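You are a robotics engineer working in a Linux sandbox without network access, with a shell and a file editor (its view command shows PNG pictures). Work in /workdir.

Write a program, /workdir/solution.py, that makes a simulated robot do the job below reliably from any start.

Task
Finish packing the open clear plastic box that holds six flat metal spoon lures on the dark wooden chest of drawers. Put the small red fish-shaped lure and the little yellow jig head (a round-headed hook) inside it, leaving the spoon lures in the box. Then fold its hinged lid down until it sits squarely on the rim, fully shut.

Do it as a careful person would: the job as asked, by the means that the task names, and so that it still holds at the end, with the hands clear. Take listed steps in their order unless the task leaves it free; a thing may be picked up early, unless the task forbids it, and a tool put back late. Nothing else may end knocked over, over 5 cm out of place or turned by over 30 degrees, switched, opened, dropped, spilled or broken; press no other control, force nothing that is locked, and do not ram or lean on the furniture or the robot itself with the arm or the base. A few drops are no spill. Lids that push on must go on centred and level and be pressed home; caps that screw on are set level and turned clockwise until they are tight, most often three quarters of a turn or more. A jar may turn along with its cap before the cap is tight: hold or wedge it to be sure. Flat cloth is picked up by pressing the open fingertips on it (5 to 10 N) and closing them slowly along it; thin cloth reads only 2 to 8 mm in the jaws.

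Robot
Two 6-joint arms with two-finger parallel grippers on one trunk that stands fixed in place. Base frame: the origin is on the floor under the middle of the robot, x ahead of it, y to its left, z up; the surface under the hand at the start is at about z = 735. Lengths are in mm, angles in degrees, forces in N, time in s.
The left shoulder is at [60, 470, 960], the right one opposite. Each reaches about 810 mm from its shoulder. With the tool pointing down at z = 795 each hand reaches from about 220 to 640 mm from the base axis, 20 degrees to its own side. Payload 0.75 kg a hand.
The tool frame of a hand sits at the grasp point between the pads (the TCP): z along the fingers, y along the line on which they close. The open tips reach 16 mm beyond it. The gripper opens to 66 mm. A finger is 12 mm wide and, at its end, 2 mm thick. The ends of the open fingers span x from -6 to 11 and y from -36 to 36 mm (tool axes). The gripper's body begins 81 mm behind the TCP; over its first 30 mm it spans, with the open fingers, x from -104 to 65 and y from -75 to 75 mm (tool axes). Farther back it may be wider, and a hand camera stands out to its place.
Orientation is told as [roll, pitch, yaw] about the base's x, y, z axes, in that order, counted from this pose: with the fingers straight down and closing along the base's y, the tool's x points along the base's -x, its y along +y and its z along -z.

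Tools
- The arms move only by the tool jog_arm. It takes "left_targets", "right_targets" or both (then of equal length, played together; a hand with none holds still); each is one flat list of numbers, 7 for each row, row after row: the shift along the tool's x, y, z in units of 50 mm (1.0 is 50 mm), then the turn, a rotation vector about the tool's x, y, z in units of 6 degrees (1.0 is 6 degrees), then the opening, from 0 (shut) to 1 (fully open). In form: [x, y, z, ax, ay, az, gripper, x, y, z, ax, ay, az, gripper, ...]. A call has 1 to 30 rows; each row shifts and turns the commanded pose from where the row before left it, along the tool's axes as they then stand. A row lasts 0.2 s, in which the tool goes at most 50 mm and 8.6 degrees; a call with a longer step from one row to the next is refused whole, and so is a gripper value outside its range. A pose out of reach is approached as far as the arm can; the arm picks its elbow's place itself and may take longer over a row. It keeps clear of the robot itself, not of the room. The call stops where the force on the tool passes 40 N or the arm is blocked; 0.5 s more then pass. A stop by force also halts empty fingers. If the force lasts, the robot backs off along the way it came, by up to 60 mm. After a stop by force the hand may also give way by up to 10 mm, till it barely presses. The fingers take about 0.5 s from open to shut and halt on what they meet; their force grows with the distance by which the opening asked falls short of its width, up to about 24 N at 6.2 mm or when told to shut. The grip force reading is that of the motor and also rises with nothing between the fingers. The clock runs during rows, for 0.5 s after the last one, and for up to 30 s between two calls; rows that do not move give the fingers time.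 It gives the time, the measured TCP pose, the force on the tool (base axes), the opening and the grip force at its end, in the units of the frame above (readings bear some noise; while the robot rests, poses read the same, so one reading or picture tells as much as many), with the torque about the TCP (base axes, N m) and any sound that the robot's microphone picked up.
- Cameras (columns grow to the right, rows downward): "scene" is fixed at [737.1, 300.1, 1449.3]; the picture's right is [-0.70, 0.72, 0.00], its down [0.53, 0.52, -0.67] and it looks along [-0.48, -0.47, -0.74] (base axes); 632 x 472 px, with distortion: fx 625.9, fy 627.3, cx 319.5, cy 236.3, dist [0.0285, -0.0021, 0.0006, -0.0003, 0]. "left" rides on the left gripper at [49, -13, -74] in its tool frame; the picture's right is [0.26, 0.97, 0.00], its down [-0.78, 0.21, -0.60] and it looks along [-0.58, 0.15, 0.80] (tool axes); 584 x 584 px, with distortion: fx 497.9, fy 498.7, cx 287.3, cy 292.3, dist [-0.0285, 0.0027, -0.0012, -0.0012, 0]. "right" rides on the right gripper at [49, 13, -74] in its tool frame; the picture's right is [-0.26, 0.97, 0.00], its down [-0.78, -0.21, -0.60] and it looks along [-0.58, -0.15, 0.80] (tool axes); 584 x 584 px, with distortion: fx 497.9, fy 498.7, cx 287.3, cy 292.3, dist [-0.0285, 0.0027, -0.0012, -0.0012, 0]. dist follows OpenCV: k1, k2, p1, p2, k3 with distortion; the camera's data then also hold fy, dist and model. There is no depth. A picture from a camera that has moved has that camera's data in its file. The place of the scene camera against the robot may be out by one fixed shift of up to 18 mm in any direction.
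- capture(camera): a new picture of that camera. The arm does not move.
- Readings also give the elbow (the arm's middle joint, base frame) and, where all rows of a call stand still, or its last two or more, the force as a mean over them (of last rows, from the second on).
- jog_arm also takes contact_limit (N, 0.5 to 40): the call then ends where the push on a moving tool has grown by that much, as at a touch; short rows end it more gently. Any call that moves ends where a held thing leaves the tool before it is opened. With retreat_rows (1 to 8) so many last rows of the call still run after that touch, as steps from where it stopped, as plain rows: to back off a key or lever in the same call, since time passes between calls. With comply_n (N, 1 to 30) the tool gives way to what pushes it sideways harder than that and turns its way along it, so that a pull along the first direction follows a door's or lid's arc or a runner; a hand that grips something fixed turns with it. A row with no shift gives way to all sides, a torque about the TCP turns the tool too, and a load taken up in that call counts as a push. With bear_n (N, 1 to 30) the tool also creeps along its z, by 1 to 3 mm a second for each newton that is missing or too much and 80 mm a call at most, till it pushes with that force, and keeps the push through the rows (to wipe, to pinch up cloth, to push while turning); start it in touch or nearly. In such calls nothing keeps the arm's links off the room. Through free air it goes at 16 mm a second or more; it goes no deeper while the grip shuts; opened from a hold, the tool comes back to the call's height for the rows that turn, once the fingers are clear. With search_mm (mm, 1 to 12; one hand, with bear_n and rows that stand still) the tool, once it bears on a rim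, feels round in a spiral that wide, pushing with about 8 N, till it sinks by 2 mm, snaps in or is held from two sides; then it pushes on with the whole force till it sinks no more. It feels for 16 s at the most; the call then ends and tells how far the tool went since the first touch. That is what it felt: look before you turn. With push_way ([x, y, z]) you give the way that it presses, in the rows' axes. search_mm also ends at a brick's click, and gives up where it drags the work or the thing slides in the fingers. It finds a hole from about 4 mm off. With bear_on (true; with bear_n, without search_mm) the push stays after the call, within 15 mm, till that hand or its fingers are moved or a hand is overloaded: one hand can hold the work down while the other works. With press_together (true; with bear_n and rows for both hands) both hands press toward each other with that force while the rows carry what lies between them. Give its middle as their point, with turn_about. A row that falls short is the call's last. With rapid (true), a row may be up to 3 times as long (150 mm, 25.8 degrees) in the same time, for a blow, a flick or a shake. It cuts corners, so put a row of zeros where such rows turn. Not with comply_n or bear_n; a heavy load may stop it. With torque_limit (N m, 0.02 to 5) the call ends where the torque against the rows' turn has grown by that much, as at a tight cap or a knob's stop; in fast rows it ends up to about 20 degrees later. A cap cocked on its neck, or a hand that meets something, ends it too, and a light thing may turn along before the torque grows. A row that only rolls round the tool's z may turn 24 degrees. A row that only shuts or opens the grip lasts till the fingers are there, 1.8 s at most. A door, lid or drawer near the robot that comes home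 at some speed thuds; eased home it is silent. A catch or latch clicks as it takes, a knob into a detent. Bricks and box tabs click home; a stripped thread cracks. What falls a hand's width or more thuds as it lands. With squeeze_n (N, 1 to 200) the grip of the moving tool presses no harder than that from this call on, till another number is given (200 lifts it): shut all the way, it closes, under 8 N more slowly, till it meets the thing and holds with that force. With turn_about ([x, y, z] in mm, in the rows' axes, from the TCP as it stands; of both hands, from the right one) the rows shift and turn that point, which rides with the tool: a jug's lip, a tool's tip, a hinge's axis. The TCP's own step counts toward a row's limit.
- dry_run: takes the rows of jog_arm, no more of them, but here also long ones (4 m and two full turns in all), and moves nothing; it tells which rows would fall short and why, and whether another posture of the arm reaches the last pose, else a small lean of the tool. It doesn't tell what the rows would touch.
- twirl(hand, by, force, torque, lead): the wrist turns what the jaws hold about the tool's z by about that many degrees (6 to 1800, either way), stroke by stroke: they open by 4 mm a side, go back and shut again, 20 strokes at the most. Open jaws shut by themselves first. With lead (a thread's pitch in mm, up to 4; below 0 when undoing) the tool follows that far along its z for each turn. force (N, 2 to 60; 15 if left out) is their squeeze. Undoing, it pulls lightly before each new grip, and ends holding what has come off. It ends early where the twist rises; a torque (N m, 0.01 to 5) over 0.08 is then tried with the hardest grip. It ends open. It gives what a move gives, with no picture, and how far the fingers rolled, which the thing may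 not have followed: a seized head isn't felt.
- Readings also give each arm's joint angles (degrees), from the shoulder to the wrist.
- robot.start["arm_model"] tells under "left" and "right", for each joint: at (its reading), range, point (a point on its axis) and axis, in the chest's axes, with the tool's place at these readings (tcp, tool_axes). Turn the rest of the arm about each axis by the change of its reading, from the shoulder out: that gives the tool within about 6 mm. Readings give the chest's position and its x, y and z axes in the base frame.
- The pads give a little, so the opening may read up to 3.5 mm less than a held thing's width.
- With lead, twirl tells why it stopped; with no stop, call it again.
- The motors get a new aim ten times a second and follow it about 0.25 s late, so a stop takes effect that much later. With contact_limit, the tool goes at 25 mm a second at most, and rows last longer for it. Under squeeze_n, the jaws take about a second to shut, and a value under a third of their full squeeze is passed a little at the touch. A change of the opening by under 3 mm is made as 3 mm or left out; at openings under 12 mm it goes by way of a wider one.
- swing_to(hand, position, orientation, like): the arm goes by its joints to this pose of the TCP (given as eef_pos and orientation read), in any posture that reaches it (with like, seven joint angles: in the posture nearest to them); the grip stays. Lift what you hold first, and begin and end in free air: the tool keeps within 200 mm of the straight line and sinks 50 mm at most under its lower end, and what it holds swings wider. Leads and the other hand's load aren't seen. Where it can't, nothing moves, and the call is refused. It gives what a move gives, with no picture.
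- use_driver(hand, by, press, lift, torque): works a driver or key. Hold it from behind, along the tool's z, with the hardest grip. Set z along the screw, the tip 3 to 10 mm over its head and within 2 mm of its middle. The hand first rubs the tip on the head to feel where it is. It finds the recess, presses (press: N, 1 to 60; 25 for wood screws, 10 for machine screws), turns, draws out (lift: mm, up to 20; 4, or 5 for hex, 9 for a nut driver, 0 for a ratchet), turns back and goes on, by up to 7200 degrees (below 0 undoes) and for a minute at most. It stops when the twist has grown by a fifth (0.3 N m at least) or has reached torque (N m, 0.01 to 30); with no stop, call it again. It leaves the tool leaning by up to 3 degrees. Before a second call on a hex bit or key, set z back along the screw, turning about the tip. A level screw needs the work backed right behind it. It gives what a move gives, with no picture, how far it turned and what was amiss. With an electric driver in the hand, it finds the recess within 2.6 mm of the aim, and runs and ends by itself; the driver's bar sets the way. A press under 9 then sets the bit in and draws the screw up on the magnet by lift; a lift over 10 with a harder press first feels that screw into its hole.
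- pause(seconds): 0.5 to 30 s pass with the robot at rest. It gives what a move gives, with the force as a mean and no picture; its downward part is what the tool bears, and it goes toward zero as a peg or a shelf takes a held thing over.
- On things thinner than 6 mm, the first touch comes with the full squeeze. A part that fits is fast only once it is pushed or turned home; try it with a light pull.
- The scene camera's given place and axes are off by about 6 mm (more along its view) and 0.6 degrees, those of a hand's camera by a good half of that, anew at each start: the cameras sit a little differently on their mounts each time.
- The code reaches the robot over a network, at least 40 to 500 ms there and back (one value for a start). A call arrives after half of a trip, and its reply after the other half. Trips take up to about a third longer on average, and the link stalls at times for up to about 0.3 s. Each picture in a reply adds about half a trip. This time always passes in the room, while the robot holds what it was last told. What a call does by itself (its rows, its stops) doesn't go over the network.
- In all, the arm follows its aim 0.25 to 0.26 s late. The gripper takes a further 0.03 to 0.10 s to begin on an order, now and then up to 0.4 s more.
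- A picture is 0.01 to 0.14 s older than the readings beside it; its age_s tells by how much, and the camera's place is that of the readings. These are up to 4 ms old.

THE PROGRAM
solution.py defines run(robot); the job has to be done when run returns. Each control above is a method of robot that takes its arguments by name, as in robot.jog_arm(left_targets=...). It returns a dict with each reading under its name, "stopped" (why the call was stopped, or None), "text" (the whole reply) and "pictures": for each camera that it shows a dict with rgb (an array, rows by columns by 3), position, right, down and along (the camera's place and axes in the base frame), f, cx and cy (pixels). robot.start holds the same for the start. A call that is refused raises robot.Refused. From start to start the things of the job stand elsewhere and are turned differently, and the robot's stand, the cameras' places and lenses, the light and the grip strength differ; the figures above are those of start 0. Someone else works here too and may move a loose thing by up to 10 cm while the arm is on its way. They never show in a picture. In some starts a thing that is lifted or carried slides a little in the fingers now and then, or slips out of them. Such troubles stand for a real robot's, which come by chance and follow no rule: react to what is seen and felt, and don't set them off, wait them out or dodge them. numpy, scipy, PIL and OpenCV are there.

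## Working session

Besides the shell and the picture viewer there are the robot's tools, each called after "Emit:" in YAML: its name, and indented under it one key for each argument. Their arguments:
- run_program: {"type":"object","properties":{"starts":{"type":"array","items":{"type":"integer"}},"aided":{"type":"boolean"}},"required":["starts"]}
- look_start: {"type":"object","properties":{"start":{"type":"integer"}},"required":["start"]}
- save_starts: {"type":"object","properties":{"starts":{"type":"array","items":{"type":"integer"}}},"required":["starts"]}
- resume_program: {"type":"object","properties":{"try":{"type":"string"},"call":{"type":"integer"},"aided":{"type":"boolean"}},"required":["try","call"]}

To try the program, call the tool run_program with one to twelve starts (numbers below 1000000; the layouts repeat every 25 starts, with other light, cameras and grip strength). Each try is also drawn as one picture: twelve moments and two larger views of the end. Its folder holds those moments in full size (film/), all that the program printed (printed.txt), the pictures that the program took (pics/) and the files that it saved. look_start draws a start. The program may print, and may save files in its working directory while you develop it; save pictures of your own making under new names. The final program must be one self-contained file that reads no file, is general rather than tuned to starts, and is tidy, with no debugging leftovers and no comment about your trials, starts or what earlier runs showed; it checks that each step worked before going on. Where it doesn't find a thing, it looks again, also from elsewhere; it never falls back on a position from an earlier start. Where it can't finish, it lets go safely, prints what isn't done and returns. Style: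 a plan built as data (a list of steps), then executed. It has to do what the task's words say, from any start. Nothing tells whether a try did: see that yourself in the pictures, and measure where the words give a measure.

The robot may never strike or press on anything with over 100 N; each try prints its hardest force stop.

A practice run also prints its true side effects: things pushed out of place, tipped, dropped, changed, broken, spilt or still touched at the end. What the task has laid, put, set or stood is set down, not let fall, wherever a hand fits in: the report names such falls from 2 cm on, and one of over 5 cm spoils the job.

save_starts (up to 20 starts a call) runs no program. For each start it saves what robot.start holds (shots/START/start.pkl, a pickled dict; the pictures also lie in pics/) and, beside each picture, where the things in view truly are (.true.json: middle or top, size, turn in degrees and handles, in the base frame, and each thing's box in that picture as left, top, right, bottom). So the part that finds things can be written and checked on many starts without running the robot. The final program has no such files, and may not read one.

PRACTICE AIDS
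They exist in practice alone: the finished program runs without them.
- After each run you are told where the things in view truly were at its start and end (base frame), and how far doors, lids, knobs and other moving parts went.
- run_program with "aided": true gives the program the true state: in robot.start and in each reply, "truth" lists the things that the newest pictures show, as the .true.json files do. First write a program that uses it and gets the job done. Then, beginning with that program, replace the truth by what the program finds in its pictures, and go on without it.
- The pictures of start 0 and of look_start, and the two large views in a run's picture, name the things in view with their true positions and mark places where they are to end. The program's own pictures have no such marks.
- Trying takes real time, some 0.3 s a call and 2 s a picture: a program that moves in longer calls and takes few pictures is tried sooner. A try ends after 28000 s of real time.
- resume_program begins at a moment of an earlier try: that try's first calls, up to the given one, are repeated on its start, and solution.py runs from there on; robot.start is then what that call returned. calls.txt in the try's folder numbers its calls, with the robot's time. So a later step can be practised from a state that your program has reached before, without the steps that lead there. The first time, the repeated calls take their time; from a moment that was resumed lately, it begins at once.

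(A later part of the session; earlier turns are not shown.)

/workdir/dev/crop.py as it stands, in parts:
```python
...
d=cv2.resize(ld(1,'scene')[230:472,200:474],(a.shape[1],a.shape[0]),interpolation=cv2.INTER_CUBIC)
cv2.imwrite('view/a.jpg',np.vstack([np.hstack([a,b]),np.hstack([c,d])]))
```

```bash
cd /workdir; cat > dev/kin.py <<'E'
import numpy as np
from scipy.spatial.transform import Rotation as Rot
DOWN=np.diag([-1.,1.,-1.])
def rot(v): return Rot.from_rotvec(np.radians(v)).as_matrix()
def rotvec(R): return np.degrees(Rot.from_matrix(R).as_rotvec())
def from_rpy(o): return Rot.from_euler('xyz',o,degrees=True).as_matrix()@DOWN
def to_rpy(R): return Rot.from_matrix(R@DOWN).as_euler('xyz',degrees=True)
class Kin:
    def __init__(s,start,hand):
        m=start['arm_model'][hand]; c=np.array([0,0,960.])
        s.idx=[i for i,a in enumerate(m['axis']) if np.linalg.norm(a)>.5]
        s.at=np.array(m['at'])[s.idx]; s.range=np.array(m['range'])[s.idx]
        s.pt=np.array(m['point'])[s.idx]+c; ax=np.array(m['axis'])[s.idx]; s.ax=ax/np.linalg.norm(ax,axis=1)[:,None]
        s.p0=np.array(m['tcp'])+c; s.R0=Rot.from_matrix(np.array(m['tool_axes']).T).as_matrix()
    def fk(s,q,jac=False):
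        R=np.eye(3); t=np.zeros(3); A=[];P=[]
        for i in range(6):
            A.append(R@s.ax[i]); P.append(R@s.pt[i]+t)
            Ri=rot(s.ax[i]*(q[i]-s.at[i])); t=t+R@(s.pt[i]-Ri@s.pt[i]); R=R@Ri
        p=R@s.p0+t; R=R@s.R0
        if not jac: return p,R
        A=np.array(A);P=np.array(P)
        return p,R,np.vstack([np.radians(np.cross(A,p-P)).T,A.T])
    def ik(s,p,R,q):
        q=np.array(q,float)
        for _ in range(50):
            pp,RR,J=s.fk(q,True); e=np.r_[p-pp,rotvec(R@RR.T)]
            if np.abs(e).max()<1e-3: break
            d=np.linalg.solve(J.T@J+1e-3*np.eye(6),J.T@e); q+=d*min(1,20/np.abs(d).max())
        return q,np.abs(e).max()
E
cat > dev/a1.py <<'E'
import pickle,sys; sys.path.insert(0,'dev')
from kin import *
np.set_printoptions(precision=2,suppress=True,linewidth=200)
log=pickle.load(open('runs/003_start0/log.pkl','rb'))
st=log[0][1]; K=Kin(st,'left')
p,R=K.fk(K.at)
step={'z+50':[0,0,50],'z-50':[0,0,-50],'z+2':[0,0,2],'z-2':[0,0,-2],'y+2':[0,2,0],'y-2':[0,-2,0],'x+2':[2,0,0],'x-2':[-2,0,0]}
for tag,r in log:
    p=p+R@np.array(step.get(tag,[0,0,0]))
    if tag=='swing': p=np.array([330,0,950.]);R=DOWN
    qc,_=K.ik(p,R,K.at); q=np.array(r['left_joint angles'])[K.idx]
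    pp,RR,J=K.fk(q,True)
    J2=J.copy(); J2[:3]*=180/np.pi/1000
    tau=J2.T@np.r_[r['left_force'],r['left_torque']]
    print(tag,qc-q,tau,pp-r['left_eef_pos'])
E
python3 dev/a1.py
```

```text
start [ 0.01  0.   -0.02  0.04 -0.04 -0.01] [ 0.27 -0.26 -0.21  0.14 -0.07 -0.  ] [-0.13  0.29 -0.1 ]
zero [ 0.01  0.   -0.02  0.14 -0.04 -0.01] [ 0.04  1.04  1.24  0.08  0.56 -0.01] [-0.34  0.19 -0.2 ]
zero [ 0.01  0.   -0.02  0.14 -0.04 -0.01] [-0.09  1.13  1.23  0.03  0.5  -0.06] [-0.34  0.19 -0.2 ]
zero [ 0.01  0.    0.08  0.14 -0.04 -0.01] [-0.27  0.07  0.51 -0.05  0.39 -0.03] [-0.19  0.06  0.21]
zero [ 0.01  0.    0.08  0.14 -0.04 -0.01] [-0.12  0.77  0.87  0.01  0.37 -0.03] [-0.19  0.06  0.21]
z+50 [-0.09 -0.83  0.83  0.04 -0.56 -0.02] [ 0.11 -1.45 -5.   -0.04 -3.59 -0.01] [-0.36 -0.16  0.24]
z+50 [-0.09  0.32  0.8   0.04 -0.58 -0.02] [ 0.24 -2.92 -3.28  0.02 -1.1  -0.01] [-0.36  0.22 -0.29]
pause [-0.09  0.32  0.6   0.04 -0.28 -0.02] [ 0.68 -2.36 -2.84  0.19 -1.   -0.03] [-0.26 -0.12 -0.12]
z-50 [ 0.01 -0.83 -0.37  0.04  0.34 -0.02] [-0.17  3.6   4.1  -0.15  1.54  0.  ] [0.19 0.14 0.3 ]
z-50 [ 0.01  0.   -0.42  0.04  0.36 -0.01] [-0.05  3.21  5.56 -0.09  3.52 -0.01] [ 0.04 -0.25  0.03]
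z+2 [ 0.01 -0.09  0.52  0.04 -0.49 -0.01] [-0.08  0.39  1.18 -0.07  1.16 -0.01] [-0.13  0.19  0.2 ]
z+2 [ 0.01 -0.18  0.56  0.04 -0.34 -0.01] [-0.34 -2.9  -4.67 -0.2  -2.76 -0.02] [-0.02  0.31  0.  ]
z+2 [ 0.01 -0.26  0.48  0.04 -0.28 -0.01] [-0.13 -2.24 -3.38 -0.11 -1.86  0.02] [ 0.11 -0.13 -0.01]
z+2 [ 0.01 -0.34  0.49  0.04 -0.32 -0.01] [ 0.02 -3.23 -4.98 -0.07 -2.83 -0.01] [ 0.29  0.   -0.  ]
z+2 [ 0.01 -0.41  0.5   0.04 -0.35 -0.01] [-0.11 -2.71 -4.8  -0.12 -2.95  0.  ] [-0.05  0.25 -0.4 ]
z+2 [ 0.01 -0.47  0.69  0.04 -0.28 -0.01] [ 0.08 -2.36 -4.79 -0.03 -3.14 -0.01] [ 0.14 -0.15 -0.07]
z+2 [ 0.01 -0.43  0.58  0.04 -0.21 -0.01] [ 0.67 -3.03 -4.92  0.19 -2.86  0.  ] [ 0.36 -0.04  0.59]
z+2 [ 0.01 -0.49  0.36  0.04 -0.23 -0.01] [ 0.04 -2.3  -5.24 -0.04 -3.56  0.05] [ 0.14 -0.03  0.16]
z-2 [ 0.01 -0.43 -0.12  0.04  0.19 -0.01] [0.36 0.99 0.78 0.06 0.01 0.  ] [ 0.14 -0.03  0.26]
z-2 [ 0.01 -0.37 -0.51  0.04  0.32 -0.01] [-0.29  3.96  5.06 -0.14  2.42  0.02] [0.12 0.17 0.2 ]
z-2 [ 0.01 -0.31 -0.3   0.04  0.15 -0.01] [-0.13  3.83  5.11 -0.14  2.57  0.  ] [ 0.13 -0.05 -0.06]
z-2 [ 0.01 -0.24 -0.71  0.04  0.48 -0.01] [0.56 2.61 3.42 0.15 1.59 0.01] [ 0.11 -0.11  0.06]
z-2 [ 0.01 -0.16 -0.82  0.04  0.42 -0.01] [-0.02  2.85  4.59 -0.08  2.64 -0.01] [-0.11  0.04  0.25]
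z-2 [ 0.01 -0.08 -0.74  0.04  0.36 -0.01] [0.2  3.7  5.23 0.05 2.79 0.03] [-0.1   0.13 -0.23]
z-2 [ 0.01  0.01 -0.38  0.04  0.21 -0.01] [-0.14  3.86  5.77 -0.07  3.28  0.05] [-0.03  0.13  0.02]
z-2 [ 0.01  0.1  -0.72  0.04  0.46 -0.01] [-0.03  3.74  5.53 -0.07  3.12  0.04] [-0.   -0.16  0.36]
y+2 [-0.12 -0.39  0.1   0.04  0.02 -0.14] [ 0.35 -0.18 -1.4   0.1  -1.41  0.03] [-0.2   0.13  0.17]
y+2 [-0.15 -0.86  0.41  0.04 -0.21 -0.17] [-0.08 -2.24 -5.57 -0.08 -4.02  0.04] [-0.19  0.   -0.09]
y+2 [-0.08 -1.33  0.6   0.03 -0.33 -0.2 ] [ 0.22 -1.9  -6.41  0.04 -5.04  0.03] [ 0.25  0.35 -0.47]
y+2 [-0.11 -1.29  0.27  0.03 -0.14 -0.14] [-0.14 -2.27 -6.9  -0.11 -5.24  0.04] [0.33 0.35 0.45]
y+2 [-0.15 -1.25  0.03  0.03 -0.05 -0.17] [-0.03 -1.4  -6.27 -0.03 -5.09  0.05] [-0.25 -0.07 -0.03]
y+2 [-0.18 -1.49  0.47  0.03 -0.24 -0.21] [-0.09 -2.25 -6.96 -0.09 -5.2   0.01] [ 0.03 -0.16  0.07]
y+2 [-0.12 -1.53  0.5   0.02 -0.23 -0.04] [ 0.45 -1.8  -6.59  0.17 -5.07  0.05] [-0.    0.02 -0.16]
y+2 [-0.15 -1.27  0.22  0.02 -0.11 -0.18] [ 0.48 -2.28 -6.89  0.12 -5.01  0.03] [-0.16  0.1   0.05]
y-2 [ 0.08 -0.83 -0.5   0.02  0.17  0.06] [0.25 2.59 1.8  0.09 0.13 0.05] [ 0.14  0.4  -0.15]
y-2 [ 0.12 -0.39 -0.73  0.03  0.36  0.19] [-0.51  3.16  4.28 -0.25  2.02 -0.02] [-0.07  0.05 -0.29]
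y-2 [ 0.05  0.05 -0.87  0.03  0.45  0.23] [-0.36  3.65  5.07 -0.2   2.5  -0.05] [-0.13 -0.15 -0.3 ]
y-2 [ 0.19  0.51 -0.73  0.03  0.36  0.26] [-0.59  3.51  6.28 -0.27  3.84 -0.05] [ 0.29  0.04 -0.34]
y-2 [ 0.12  0.97 -0.9  -0.07  0.47  0.3 ] [ 0.32  3.42  6.93  0.07  4.54 -0.  ] [-0.41 -0.5  -0.14]
y-2 [ 0.15  0.74 -0.39 -0.06  0.19  0.23] [-0.22  3.26  6.7  -0.13  4.51 -0.03] [-0.04 -0.14 -0.31]
y-2 [ 0.08  0.81 -0.7  -0.06  0.32  0.16] [-0.5   3.06  6.83 -0.22  4.8  -0.02] [-0.6  -0.4  -0.62]
y-2 [ 0.21  1.   -0.82 -0.06  0.36  0.29] [-0.3   2.64  6.55 -0.15  4.89 -0.02] [-0.09 -0.11  0.37]
x+2 [ 0.19  0.56 -0.24 -0.06  0.12  0.18] [-0.48 -0.07  1.24 -0.22  1.33 -0.04] [-0.06 -0.01 -0.51]
x+2 [ 0.18  0.22  0.33 -0.05 -0.11  0.16] [-0.45 -3.   -3.79 -0.17 -1.81 -0.03] [ 0.   -0.21 -0.11]
x+2 [ 0.17 -0.11  0.39 -0.05 -0.24  0.15] [-0.05 -3.01 -4.67 -0.08 -2.65 -0.02] [ 0.17  0.14 -0.29]
x+2 [ 0.15 -0.43  0.34 -0.05 -0.16  0.14] [-0.33 -2.67 -5.03 -0.11 -3.2  -0.02] [ 0.06 -0.03 -0.48]
x+2 [ 0.14 -0.65  0.57 -0.04 -0.28  0.22] [-0.2  -2.47 -5.35 -0.08 -3.62 -0.03] [-0.73 -0.31  0.55]
x+2 [ 0.13 -0.97  0.2  -0.04 -0.09  0.21] [-0.35 -1.82 -6.12 -0.16 -4.73 -0.06] [-0.05 -0.18  0.31]
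x-2 [-0.16 -0.65 -0.33 -0.04  0.12  0.02] [ 0.1   1.46 -0.08  0.01 -0.95  0.02] [-0.28 -0.37  0.21]
x-2 [-0.15 -0.33 -0.36 -0.05  0.24 -0.16] [0.28 3.59 4.91 0.11 2.49 0.05] [-0.11 -0.11  0.18]
x-2 [-0.13 -0.01 -0.71 -0.05  0.36 -0.15] [0.16 3.37 4.94 0.08 2.66 0.04] [-0.13 -0.32  0.01]
x-2 [-0.12  0.32 -0.67 -0.05  0.29 -0.24] [0.65 3.83 6.3  0.24 3.78 0.04] [-0.12  0.32 -0.2 ]
x-2 [-0.11  0.66 -0.64 -0.06  0.32 -0.22] [0.19 3.65 6.84 0.05 4.47 0.02] [-0.02 -0.09  0.1 ]
x-2 [-0.09  0.8  -0.52 -0.06  0.26 -0.21] [ 0.08  3.17  6.29 -0.03  4.29  0.04] [-0.04 -0.1   0.26]
shut [-0.09  0.7  -0.42  0.14  0.26 -0.11] [-0.2   0.86  3.37  0.    2.91 -0.05] [-0.25 -0.22 -0.3 ]
half [ 0.01  0.7  -0.42  0.04  0.26 -0.11] [0.   1.26 3.6  0.11 2.89 0.01] [ 0.19  0.19 -0.2 ]
swing [ 0.12 -0.29 -0.96  0.04 -0.22  0.17] [-0.29  3.24  6.89 -0.11  5.47 -0.03] [ 0.36  0.25 -0.26]
zero [ 0.02 -0.39 -0.86  0.04 -0.02  0.07] [0.24 1.73 4.51 0.02 3.91 0.03] [-0.44 -0.31 -0.3 ]
```

```bash
cd /workdir; mkdir -p src; cat > src/a_base.py <<'E'
import cv2
import numpy as np
from scipy.optimize import least_squares
from scipy.spatial.transform import Rotation

DOWN = np.diag([-1.0, 1.0, -1.0])
UP = np.array([0.0, 0.0, 1.0])
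FULL_WIDTH = 66.0


def rot(vector):
    """Rotation matrix of a rotation vector in degrees."""
    return Rotation.from_rotvec(np.radians(vector)).as_matrix()


def rotvec(matrix):
    return np.degrees(Rotation.from_matrix(matrix).as_rotvec())


def unit(vector):
    return np.asarray(vector, float) / np.linalg.norm(vector)


def heading(degrees):
    return np.array([np.cos(np.radians(degrees)), np.sin(np.radians(degrees)), 0.0])


def azimuth(vector):
    return float(np.degrees(np.arctan2(vector[1], vector[0])))


def wrap(degrees):
    return (degrees + 180.0) % 360.0 - 180.0


def tool_axes(yaw, pitch=0.0, roll=0.0):
    """Tool axes: fingers down, tipped ahead by pitch and to the left by roll, then turned by yaw."""
    return rot([0, 0, yaw]) @ rot([roll, 0, 0]) @ rot([0, -pitch, 0]) @ DOWN
E
cat > src/b_arm.py <<'E'


class Chain:
    """Forward and inverse kinematics of one arm, from the robot's own description."""

    def __init__(self, start, hand):
        model = start["arm_model"][hand]
        chest = np.array(start["chest position"])
        self.joints = [i for i, axis in enumerate(model["axis"]) if np.linalg.norm(axis) > 0.5]
        self.zero = np.array(model["at"])[self.joints]
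        self.limits = np.array(model["range"])[self.joints]
        self.points = np.array(model["point"])[self.joints] + chest
        self.axes = np.array([unit(model["axis"][i]) for i in self.joints])
        self.cross = np.array([np.cross(np.eye(3), axis) for axis in self.axes])
        self.tcp = np.array(model["tcp"]) + chest
        self.tool = Rotation.from_matrix(np.array(model["tool_axes"]).T).as_matrix()

    def forward(self, angles):
        """Tool place, tool axes and the Jacobian (mm and degrees per degree)."""
        turn, shift, axes, points = np.eye(3), np.zeros(3), [], []
        for axis, k, point, a in zip(self.axes, self.cross, self.points, np.radians(angles - self.zero)):
            axes.append(turn @ axis)
            points.append(turn @ point + shift)
            step = np.eye(3) + np.sin(a) * k + (1 - np.cos(a)) * k @ k
            shift = shift + turn @ (point - step @ point)
            turn = turn @ step
        place, axes = turn @ self.tcp + shift, np.array(axes)
        jacobian = np.vstack([np.radians(np.cross(axes, place - np.array(points))).T, axes.T])
        return place, turn @ self.tool, jacobian

    def inverse(self, place, axes, seed):
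        """Joint angles for the pose next to the seed, or None if there are none."""
        angles = np.array(seed, float)
        for _ in range(40):
            at, now, jacobian = self.forward(angles)
            miss = np.r_[place - at, rotvec(axes @ now.T)]
            if np.abs(miss).max() < 0.01:
                return angles
            step = np.linalg.solve(jacobian.T @ jacobian + 1e-3 * np.eye(6), jacobian.T @ miss)
            angles += step * min(1.0, 25.0 / np.abs(step).max())
        return None
E
cat > src/x1.py <<'E'

import pickle
class Arm:
    HALF=np.array([0.13,1.1,0.55,0.1,0.3,0.2])
    def __init__(s,robot,hand,log):
        s.robot,s.hand,s.log=robot,hand,log
        s.chain=Chain(robot.start,hand); s.read(robot.start)
        s.cq=s.q.copy(); s.cp,s.cR,_=s.chain.forward(s.cq); s.open=1.0; s.dir=np.zeros(6)
    def read(s,r):
        s.q=np.array(r[s.hand+'_joint angles'])[s.chain.joints]
        s.p=np.array(r[s.hand+'_eef_pos']); s.R=Rotation.from_euler('xyz',r[s.hand+'_orientation'],degrees=True).as_matrix()@DOWN
    def go(s,p,R,step=25,ff=1,tag=''):
        p=np.array(p,float); rv=rotvec(R@s.R.T)
        n=int(max(np.ceil(np.linalg.norm(p-s.p)/step),np.ceil(np.linalg.norm(rv)/6),1))
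        q=s.q.copy(); rows=[]; q0=q.copy(); ref=q.copy()
        for k in range(1,n+1):
            qn=s.chain.inverse(s.p+(p-s.p)*k/n,rot(rv*k/n)@s.R,q)
            if qn is None: print('unreachable',p); return
            mv=np.abs(qn-ref)>0.08
            s.dir=np.where(mv,np.sign(qn-ref),s.dir); ref=np.where(mv,qn,ref)
            q=qn; s.cq=q+ff*s.dir*s.HALF
            cp,cR,_=s.chain.forward(s.cq)
            rows.append([*(s.cR.T@(cp-s.cp)/50),*(rotvec(s.cR.T@cR)/6),s.open]); s.cp,s.cR=cp,cR
        rows.append([0]*6+[s.open])
        for i in range(0,len(rows),30):
            r=s.robot.jog_arm(**{s.hand+'_targets':[float(v) for row in rows[i:i+30] for v in row]})
        s.read(r)
        s.log.append(dict(kind='go',hand=s.hand,q0=q0,want=q,cq=s.cq.copy(),q=s.q.copy(),dir=s.dir.copy(),p=p,got=s.p.copy(),step=step,r={k:v for k,v in r.items() if k!='pictures'}))
        print(s.hand,tag,np.round(p),np.round(s.p-p,1),np.round(s.cq-s.q,2),r['stopped'])
    def shot(s,cam=None,tag=''):
        r=s.robot.capture(camera=cam or s.hand)
        s.log.append(dict(kind='shot',hand=s.hand,cam=cam or s.hand,tag=tag,p=s.p.copy(),R=s.R.copy(),q=s.q.copy(),open=s.open,pic=r['pictures'][cam or s.hand],truth=r.get('truth')))
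def thing(truth,name):
    L=truth['things'] if isinstance(truth,dict) else truth
    return [t for t in L if t['name']==name and 'centre' in t][0]
def run(robot):
    log=[dict(kind='start',r=robot.start)]
    T=robot.start['truth']
    box=np.array(thing(T,'clear lure box')['centre']); box[2]=735
    red=np.array(thing(T,'red crankbait')['centre']); jig=np.array(thing(T,'yellow jig head')['centre'])
    B=rot([0,0,10]); W=lambda *v: box+B@np.array(v,float)
    L,R=Arm(robot,'left',log),Arm(robot,'right',log)
    rng=np.random.default_rng(0)
    try:
        L.go([300,200,1000],tool_axes(0))
        for pos,ax in [(W(-110,0,260),tool_axes(10)),(W(-110,-40,220),tool_axes(10)),(W(-90,0,160),tool_axes(10)),(W(-60,0,110),tool_axes(10,10)),(W(-40,-20,90),tool_axes(10,20)),(W(-60,-20,120),tool_axes(80)),(W(-60,-20,120),tool_axes(130)),(W(-60,-20,120),tool_axes(10)),(W(-60,-20,120),tool_axes(-60))]:
            R.go(pos,ax); R.shot(tag='box')
        R.shot('scene')
        for h,yaw in [(150,0),(80,0),(45,0),(45,90)]:
            R.go(jig+[0,0,h],tool_axes(yaw)); R.shot(tag='jig')
        R.shot('scene')
        for i in range(14):
            R.go(jig+[0,0,90]+rng.normal(size=3)*(3 if i%2 else 10),tool_axes(0),step=25 if i<7 else 8)
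        R.go([300,-300,1000],tool_axes(0))
        for h,yaw in [(200,0),(80,0),(45,0),(45,-70)]:
            L.go(red+[0,0,h],tool_axes(yaw)); L.shot(tag='red')
        L.shot('scene')
        for i in range(14):
            L.go(red+[0,0,90]+rng.normal(size=3)*(3 if i%2 else 10),tool_axes(-70),step=25 if i<7 else 8)
        for pos,ax in [(W(-110,60,220),tool_axes(-20,10)),(W(-70,50,130),tool_axes(-55,25)),(W(-50,30,110),tool_axes(-55,35)),(W(-50,30,110),tool_axes(-110,15,-25)),(W(-50,30,110),tool_axes(-170,-12,33))]:
            L.go(pos,ax); L.shot(tag='box'); L.shot('scene')
        L.open=0; L.go(L.p,L.R); L.go(L.p,L.R); L.go(L.p,L.R); L.shot(tag='shut')
    finally:
        pickle.dump(log,open('log.pkl','wb'))
E
cat src/a_base.py src/b_arm.py src/x1.py > solution.py
```

```text
(no output)
```

Emit:
run_program:
  starts: [9]
  aided: true

```text
start 9: the program crashed; ended at 115 s after 79 calls; force stops 0; side effects: none; picture: runs/004_start9/film.png
truly, at the start (base frame, mm): red crankbait middle [412.0, 66.0, 744.0], turned 166.0 degrees; clear lure box top [435.0, -90.0, 738.0], turned -80.0 degrees; yellow jig head middle [386.0, -234.0, 744.0], turned 0.0 degrees; clear lure box lid middle [511.0, -77.0, 853.0], turned to 100.0 degrees (shut 0.0, open 110.0); silver spoon lure middle [393.0, -57.0, 741.0], turned -79.0 degrees; silver spoon lure middle [428.0, -50.0, 741.0], turned -81.0 degrees; line counter middle [430.0, -270.0, 754.0], turned 20.0 degrees; silver spoon lure middle [463.0, -44.0, 741.0], turned -83.0 degrees; clear lure box middle [435.0, -90.0, 760.0], turned -80.0 degrees; split shot tin lid middle [560.0, 65.0, 761.0], turned 0.0 degrees; gold spoon lure middle [408.0, -136.0, 741.0], turned -80.0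 degrees; fishing magazine middle [420.0, -305.0, 737.0], turned -3.0 degrees; gold spoon lure middle [442.0, -129.0, 741.0], turned -77.0 degrees; split shot tin middle [560.0, 65.0, 750.0], turned 0.0 degrees; camping lantern power button middle [611.0, 23.0, 791.0], slid to -0.0 (shut 0.0, open 3.0); lip balm middle [473.0, -344.0, 747.0], turned -114.0 degrees
truly, at the end (base frame, mm): red crankbait middle [412.0, 66.0, 744.0], turned 166.0 degrees; clear lure box top [448.0, -112.0, 738.0], turned -92.0 degrees; yellow jig head middle [385.0, -239.0, 744.0], turned 1.0 degrees; clear lure box lid middle [468.0, -113.0, 836.0], turned to 46.5 degrees (shut 0.0, open 110.0); silver spoon lure middle [414.0, -72.0, 741.0], turned -90.0 degrees; silver spoon lure middle [449.0, -73.0, 741.0], turned -93.0 degrees; clear lure box middle [448.0, -112.0, 760.0], turned -92.0 degrees; gold spoon lure middle [412.0, -151.0, 741.0], turned -92.0 degrees; silver spoon lure middle [485.0, -74.0, 741.0], turned -95.0 degrees; gold spoon lure middle [447.0, -152.0, 741.0], turned -89.0 degrees; gold spoon lure middle [482.0, -154.0, 741.0], turned -94.0 degrees; split shot tin lid middle [560.0, 65.0, 761.0], turned 0.0 degrees; line counter middle [431.0, -273.0, 754.0], turned 18.0 degrees; fishing magazine middle [420.0, -309.0, 737.0], turned -2.0 degrees; top chest drawer middle [500.0, -207.0, 622.0], slid to 0.0 (shut 0.0, open 285.0); camping lantern middle [650.0, 45.0, 836.0], turned -60.0 degrees
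truly, parts that move: clear lure box lid turns from 0 (shut) to 110 (open) degrees: 100 at the start, 46.5 to 100 on the way, 46.5 at the end; camping lantern power button slides from 0 (shut) to 3 (open) mm: -0 at the start, -0 to -0 on the way, -0 at the end; top chest drawer slides from 0 (shut) to 285 (open) mm: 0 at the start, 0 to 0 on the way, 0 at the end
[ 0.25  0.92 -0.64 -0.17  0.41 -0.02] None
left  [412.  66. 824.] [-1.1  0.7 -3.1] [ 0.15  0.56  0.9  -0.26 -0.78 -0.23] None
left  [412.  66. 789.] [-1.   0.4 -3.1] [ 0.15  0.46  1.04 -0.26 -0.92 -0.23] None
left  [412.  66. 789.] [ 0.1  2.9 -5.3] [ 0.26 -1.76  0.68  0.07 -0.63 -0.39] None
left  [425.  74. 837.] [ 0.2 -0.9 -4.5] [-0.23 -2.14  0.42  0.08 -0.28 -0.33] None
left  [411.  70. 840.] [-0.2  0.  -5.8] [ 0.12 -2.05  1.17  0.08 -0.63  0.16] None
left  [430.  79. 838.] [-0.4 -2.3 -1.8] [-0.37  0.61 -0.   -0.02  0.19 -0.47] None
left  [408.  66. 836.] [ 0.1 -0.2 -5.5] [ 0.15 -2.42  1.87 -0.22 -1.36  0.19] None
left  [399.  70. 838.] [-0.   0.1 -4.4] [ 0.14 -2.11  1.63 -0.22 -1.32  0.27] None
left  [414.  62. 832.] [ 0.  -0.6 -1.8] [-0.12  0.6   0.11 -0.22 -0.22 -0.23] None
left  [408.  54. 851.] [ 0.1  0.1 -3.3] [ 0.12 -1.81  0.17 -0.22 -0.36  0.25] None
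left  [411.  67. 833.] [-2.1  0.9 -5.1] [-0.15 -1.87  0.96 -0.22 -1.   -0.26] None
left  [428.  79. 840.] [-1.6 -0.2 -3.2] [-0.3  -1.64 -0.12 -0.22 -0.24 -0.21] None
left  [405.  66. 836.] [-0.6  1.4 -3.9] [ 0.18 -1.67  0.71 -0.22 -0.64  0.52] None
left  [422.  60. 852.] [-0.  -0.1 -1.7] [-0.07  0.49  0.15 -0.32 -0.44  0.12] None
left  [408.  64. 837.] [ 0.4  2.1 -5.2] [ 0.32 -2.    1.3  -0.32 -1.1   0.65] None
left  [412.  86. 836.] [-0.2  1.2 -4.1] [ 0.01 -1.88  1.19 -0.32 -1.12  0.21] None
left  [410.  65. 831.] [ 0.5 -0.1 -1.1] [ 0.19  0.72 -0.05 -0.12 -0.18  0.43] None
left  [316. -50. 955.] [ 0.6 -0.1 -2.4] [ 0.06  0.21  0.59  0.22 -0.65  0.23] None
left  [357. -53. 865.] [-1.4  2.6 -7.2] [-0.19  0.57  0.45  0.33 -0.73 -0.49] None
left  [381. -69. 845.] [-2.3  1.6 -5.4] [-0.32  0.8   0.49  0.67 -0.83 -0.7 ] None
unreachable [380.55016702 -69.13817629 845.        ]
Traceback (most recent call last):
  File "solution.py", line 140, in run
    L.go(pos,ax); L.shot(tag='box'); L.shot('scene')
    ~~~~^^^^^^^^
  File "solution.py", line 105, in go
    r=s.robot.jog_arm(**{s.hand+'_targets':[float(v) for row in rows[i:i+30] for v in row]})
Refused: row 1 steps farther than a row can; nothing moved
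```

View /workdir/runs/004_start9/film.png

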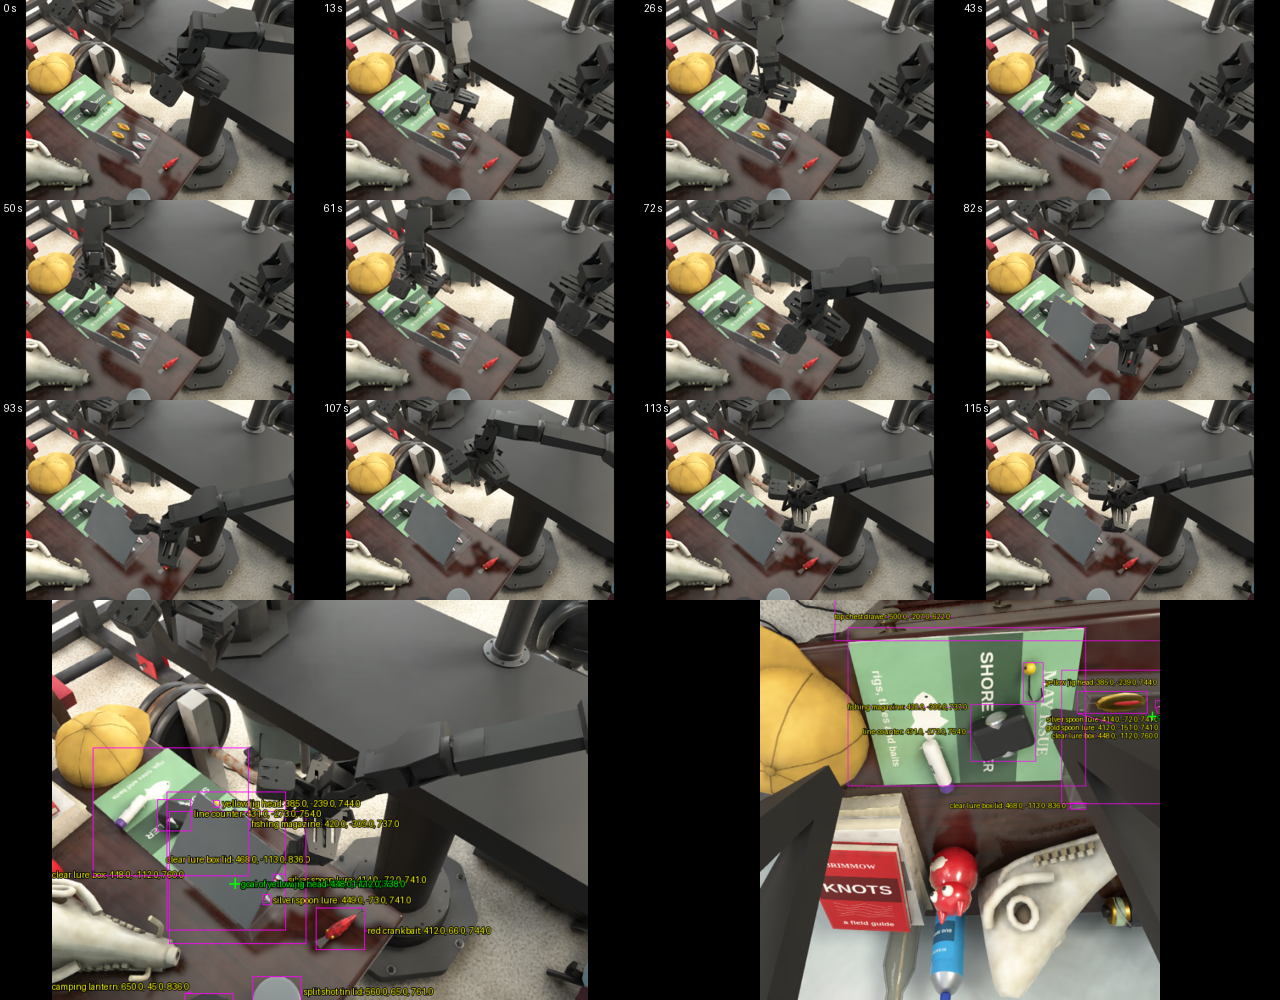

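```bash
cd /workdir; head -32 runs/004_start9/printed.txt; cat > dev/shots.py <<'E'
import pickle,sys,cv2,numpy as np
log=pickle.load(open(sys.argv[1]+'/log.pkl','rb'))
S=[e for e in log if e['kind']=='shot']
sel=eval(sys.argv[2]) if len(sys.argv)>2 else range(len(S))
sz=int(sys.argv[3]) if len(sys.argv)>3 else 400
ims=[]
for i in sel:
    e=S[i]; im=e['pic']['rgb'][:,:,::-1].copy()
    im=cv2.resize(im,(sz,int(sz*im.shape[0]/im.shape[1])),interpolation=cv2.INTER_AREA); im=np.pad(im,((0,sz-im.shape[0]),(0,0),(0,0)))
    cv2.putText(im,f"{i} {e['cam']} {e['tag']}",(5,18),0,0.6,(0,255,255),2); ims.append(im)
    if e.get('truth'):
        T=e['truth']['things'] if isinstance(e['truth'],dict) else e['truth']
        print(i,[(t.get('now'),t.get('centre'),t.get('yaw')) for t in T if t['name'].startswith('clear') and 'centre' in t])
n=max(1,1750//sz)
while len(ims)%n: ims.append(np.zeros_like(ims[0]))
cv2.imwrite('view/a.jpg',np.vstack([np.hstack(ims[i:i+n]) for i in range(0,len(ims),n)]))
E
python3 dev/shots.py runs/004_start9 'range(24)' 290
```

```text
left  [ 300.  200. 1000.] [-1.3  0.9  1.9] [-0.18 -0.74  0.46 -0.07 -0.64  0.  ] None
right  [ 327. -109.  995.] [ 1.3  1.3 -3.5] [ 0.05  0.35 -0.08  0.03 -0.4  -0.23] None
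right  [ 334. -148.  955.] [-0.  -2.1 -5.2] [ 0.05 -1.48  0.    0.13 -0.04 -0.38] None
right  [ 346. -106.  895.] [-0.2  0.5 -4.7] [ 0.05  0.31 -0.18  0.13 -0.55 -0.25] None
right  [ 376. -100.  845.] [-0.9 -2.2 -7.3] [ 0.13  0.43  0.23 -0.06  0.07 -0.02] None
right  [ 399. -117.  825.] [-0.5 -2.1 -6.2] [-0.07 -1.85  0.69 -0.08 -0.54  0.26] None
right  [ 379. -120.  855.] [ 0.7 -1.  -4.4] [ 0.07  0.5  -0.55 -0.03  0.43 -0.04] None
right  [ 379. -120.  855.] [-1.7 -3.8 -6.1] [ 0.24 -1.71  0.17  0.14 -0.01 -0.21] None
right  [ 379. -120.  855.] [ 1.4  0.8 -1.9] [ 0.12 -1.51 -0.23 -0.06 -0.18  0.21] None
right  [ 379. -120.  855.] [-0.6 -1.7 -3.9] [ 0.12 -1.42  0.29 -0.05 -0.14  0.61] None
right  [ 386. -234.  894.] [-0.6 -0.6 -2. ] [-0.15 -1.59  0.78  0.13 -0.31 -0.28] None
right  [ 386. -234.  824.] [ 0.  -1.2 -2.8] [-0.05  0.57  0.81  0.24 -0.69 -0.09] None
right  [ 386. -234.  789.] [-1.2 -1.4 -2.5] [ 0.11  0.78  0.42  0.24 -0.32  0.01] None
right  [ 386. -234.  789.] [0.7 2.5 0. ] [ 0.03 -1.22 -0.28 -0.26 -0.23  0.4 ] None
right  [ 387. -235.  840.] [ 0.6  1.1 -2. ] [-0.1  -1.59 -0.2  -0.37  0.27  0.56] None
right  [ 386. -236.  835.] [ 0.6 -1.   0.6] [-0.06 -1.03  0.7   0.03 -0.58 -0.1 ] None
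right  [ 399. -225.  827.] [ 0.3 -0.1 -1.8] [ 0.12  0.7  -0.25  0.23  0.04 -0.28] None
right  [ 382. -236.  834.] [-1.2 -0.4 -1.9] [ 0.01 -1.34  0.52  0.14 -0.4  -0.09] None
right  [ 363. -236.  822.] [-0.6 -0.3 -1. ] [ 0.09 -1.29  0.44  0.24 -0.26  0.18] None
right  [ 384. -236.  833.] [-0.9  0.9 -2.3] [-0.35  0.6  -0.29  0.24  0.18 -0.69] None
right  [ 390. -224.  833.] [ 0.2  1.1 -3.4] [-0.05  0.46 -0.18  0.24  0.21 -0.15] None
right  [ 390. -236.  835.] [-1.4 -0.2 -3.6] [-0.22 -1.6   0.48  0.13 -0.19 -0.36] None
right  [ 395. -233.  827.] [ 0.1  0.2 -2.8] [-0.18  0.62 -0.41  0.13 -0.23 -0.22] None
right  [ 383. -235.  835.] [-0.5 -1.1 -3.4] [ 0.19 -1.53  0.51  0.14  0.2   0.28] None
right  [ 376. -236.  832.] [-0.1 -1.  -1.8] [ 0.23 -1.4   0.59  0.14 -0.41  0.43] None
right  [ 388. -233.  835.] [ 0.7 -0.1 -2.1] [-0.11  0.53 -0.1   0.13 -0.14 -0.05] None
right  [ 379. -235.  842.] [ 0.1 -0.6 -2.2] [ 0.11 -1.5   0.71  0.14 -0.52  0.01] None
right  [ 390. -238.  839.] [ 1.   1.3 -2.1] [-0.25  0.7  -0.41  0.13  0.1  -0.39] None
right  [ 300. -300. 1000.] [-0.7 -0.4  2. ] [ 0.12 -0.62 -0.7   0.13  0.31  0.13] None
left  [412.  66. 944.] [ 0.   0.  -2.2] [ 0.25  0.92 -0.64 -0.17  0.41 -0.02] None
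left  [412.  66. 824.] [-1.1  0.7 -3.1] [ 0.15  0.56  0.9  -0.26 -0.78 -0.23] None
left  [412.  66. 789.] [-1.   0.4 -3.1] [ 0.15  0.46  1.04 -0.26 -0.92 -0.23] None
0 [(100.0, [511.0, -77.0, 853.0], None), (None, [435.0, -90.0, 760.0], -80.0)]
1 [(100.0, [511.0, -77.0, 853.0], None), (None, [435.0, -90.0, 760.0], -80.0)]
2 [(100.0, [511.0, -77.0, 853.0], None), (None, [435.0, -90.0, 760.0], -80.0)]
3 [(100.0, [511.0, -77.0, 853.0], None), (None, [435.0, -90.0, 760.0], -80.0)]
4 [(100.0, [511.0, -77.0, 853.0], None), (None, [435.0, -90.0, 760.0], -80.0)]
5 [(100.0, [511.0, -77.0, 853.0], None), (None, [435.0, -90.0, 760.0], -80.0)]
6 [(100.0, [511.0, -77.0, 853.0], None), (None, [435.0, -90.0, 760.0], -80.0)]
7 [(100.0, [511.0, -77.0, 853.0], None), (None, [435.0, -90.0, 760.0], -80.0)]
8 [(100.0, [511.0, -77.0, 853.0], None), (None, [435.0, -90.0, 760.0], -80.0)]
9 [(100.0, [511.0, -77.0, 853.0], None), (None, [435.0, -90.0, 760.0], -80.0)]
10 [(100.0, [511.0, -77.0, 853.0], None), (None, [435.0, -90.0, 760.0], -80.0)]
11 [(100.0, [511.0, -77.0, 853.0], None), (None, [435.0, -90.0, 760.0], -80.0)]
12 [(100.0, [511.0, -77.0, 853.0], None), (None, [435.0, -90.0, 760.0], -80.0)]
13 [(100.0, [511.0, -77.0, 853.0], None), (None, [435.0, -90.0, 760.0], -80.0)]
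14 [(100.0, [511.0, -77.0, 853.0], None), (None, [435.0, -90.0, 760.0], -80.0)]
15 [(100.0, [511.0, -77.0, 853.0], None), (None, [435.0, -90.0, 760.0], -80.0)]
16 [(100.0, [511.0, -77.0, 853.0], None), (None, [435.0, -90.0, 760.0], -80.0)]
17 [(100.0, [511.0, -77.0, 853.0], None), (None, [435.0, -90.0, 760.0], -80.0)]
18 [(48.8, [469.0, -120.0, 844.0], None), (None, [448.0, -114.0, 766.0], -92.0)]
19 [(48.8, [469.0, -120.0, 844.0], None), (None, [448.0, -114.0, 766.0], -92.0)]
20 [(46.5, [468.0, -113.0, 836.0], None), (None, [448.0, -112.0, 760.0], -92.0)]
21 [(46.5, [468.0, -113.0, 836.0], None), (None, [448.0, -112.0, 760.0], -92.0)]
22 [(46.5, [468.0, -113.0, 836.0], None), (None, [448.0, -112.0, 760.0], -92.0)]
23 [(46.5, [468.0, -113.0, 836.0], None), (None, [448.0, -112.0, 760.0], -92.0)]
```

View /workdir/view/a.jpg

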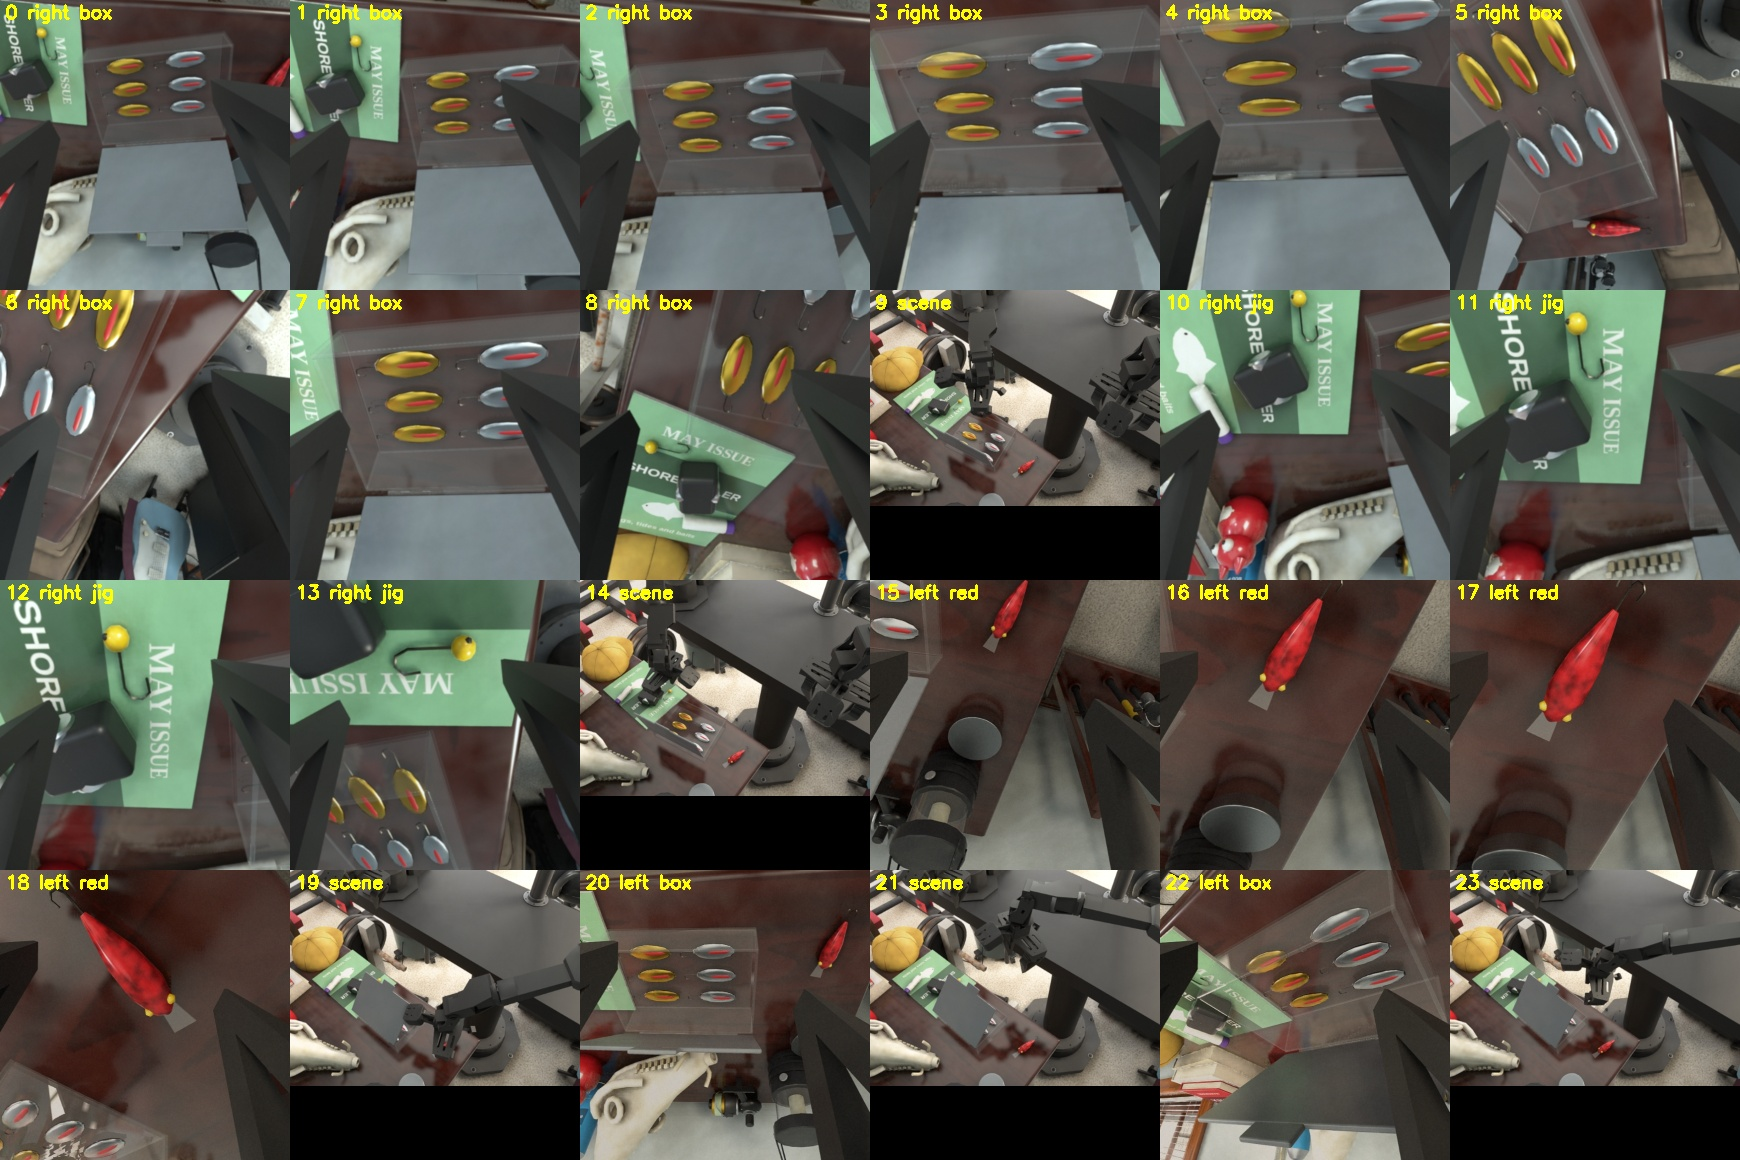

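```bash
cd /workdir; cat > dev/v2.py <<'E'
import pickle,sys,cv2,numpy as np
exec(open('src/a_base.py').read())
log=pickle.load(open('runs/004_start9/log.pkl','rb'))
S=[e for e in log if e['kind']=='shot']
g=lambda i:S[i]['pic']['rgb'][:,:,::-1].copy()
a=cv2.resize(g(12)[60:300,150:390],(584,584),interpolation=cv2.INTER_CUBIC)
b=cv2.resize(g(17)[0:340,100:440],(584,584),interpolation=cv2.INTER_CUBIC)
top=np.hstack([a,b,g(0)])
def proj(pic,P):
    Rm=np.array([pic['right'],pic['down'],pic['along']]); c=(P-pic['position'])@Rm.T
    return np.c_[pic['f']*c[:,0]/c[:,2]+pic['cx'],pic['fy']*c[:,1]/c[:,2]+pic['cy']]
def view(s,h):
    d=pickle.load(open(f'shots/{s}/start.pkl','rb')); pic=d['pictures']['scene']
    R=Rotation.from_euler('xyz',d[h+'_orientation'],degrees=True).as_matrix()@DOWN; p=np.array(d[h+'_eef_pos'])
    c=proj(pic,(p+R@[-10,0,-60])[None])[0]; k=2.6; r=112
    M=np.array([[k,0,k*(r-c[0])],[0,k,k*(r-c[1])]]); im=cv2.warpAffine(pic['rgb'][:,:,::-1],M,(584,584),flags=cv2.INTER_CUBIC)
    im=(255*(im/255.)**.6).astype(np.uint8)
    for bx,col in [(((-104,65),(-75,75),(-111,-81)),(0,255,0)),(((-6,11),(-36,36),(16,16)),(0,0,255)),(((47,51),(11*(1 if h=='right' else -1),15*(1 if h=='right' else -1)),(-76,-72)),(255,0,255))]:
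        P=np.array([[x,y,z] for x in bx[0] for y in bx[1] for z in bx[2]],float); u=proj(pic,P@R.T+p)*k+M[:,2]
        for i in range(8):
            for b in (1,2,4):
                if not i&b: cv2.line(im,tuple(np.int32(u[i])),tuple(np.int32(u[i|b])),col,1,cv2.LINE_AA)
    return im
cv2.imwrite('view/a.jpg',np.vstack([top,np.hstack([view(8,'left'),view(4,'right'),view(6,'left')]),np.hstack([view(10,'right'),view(15,'right'),view(34,'left')])]))
E
python3 dev/v2.py
```

```text
(no output)
```

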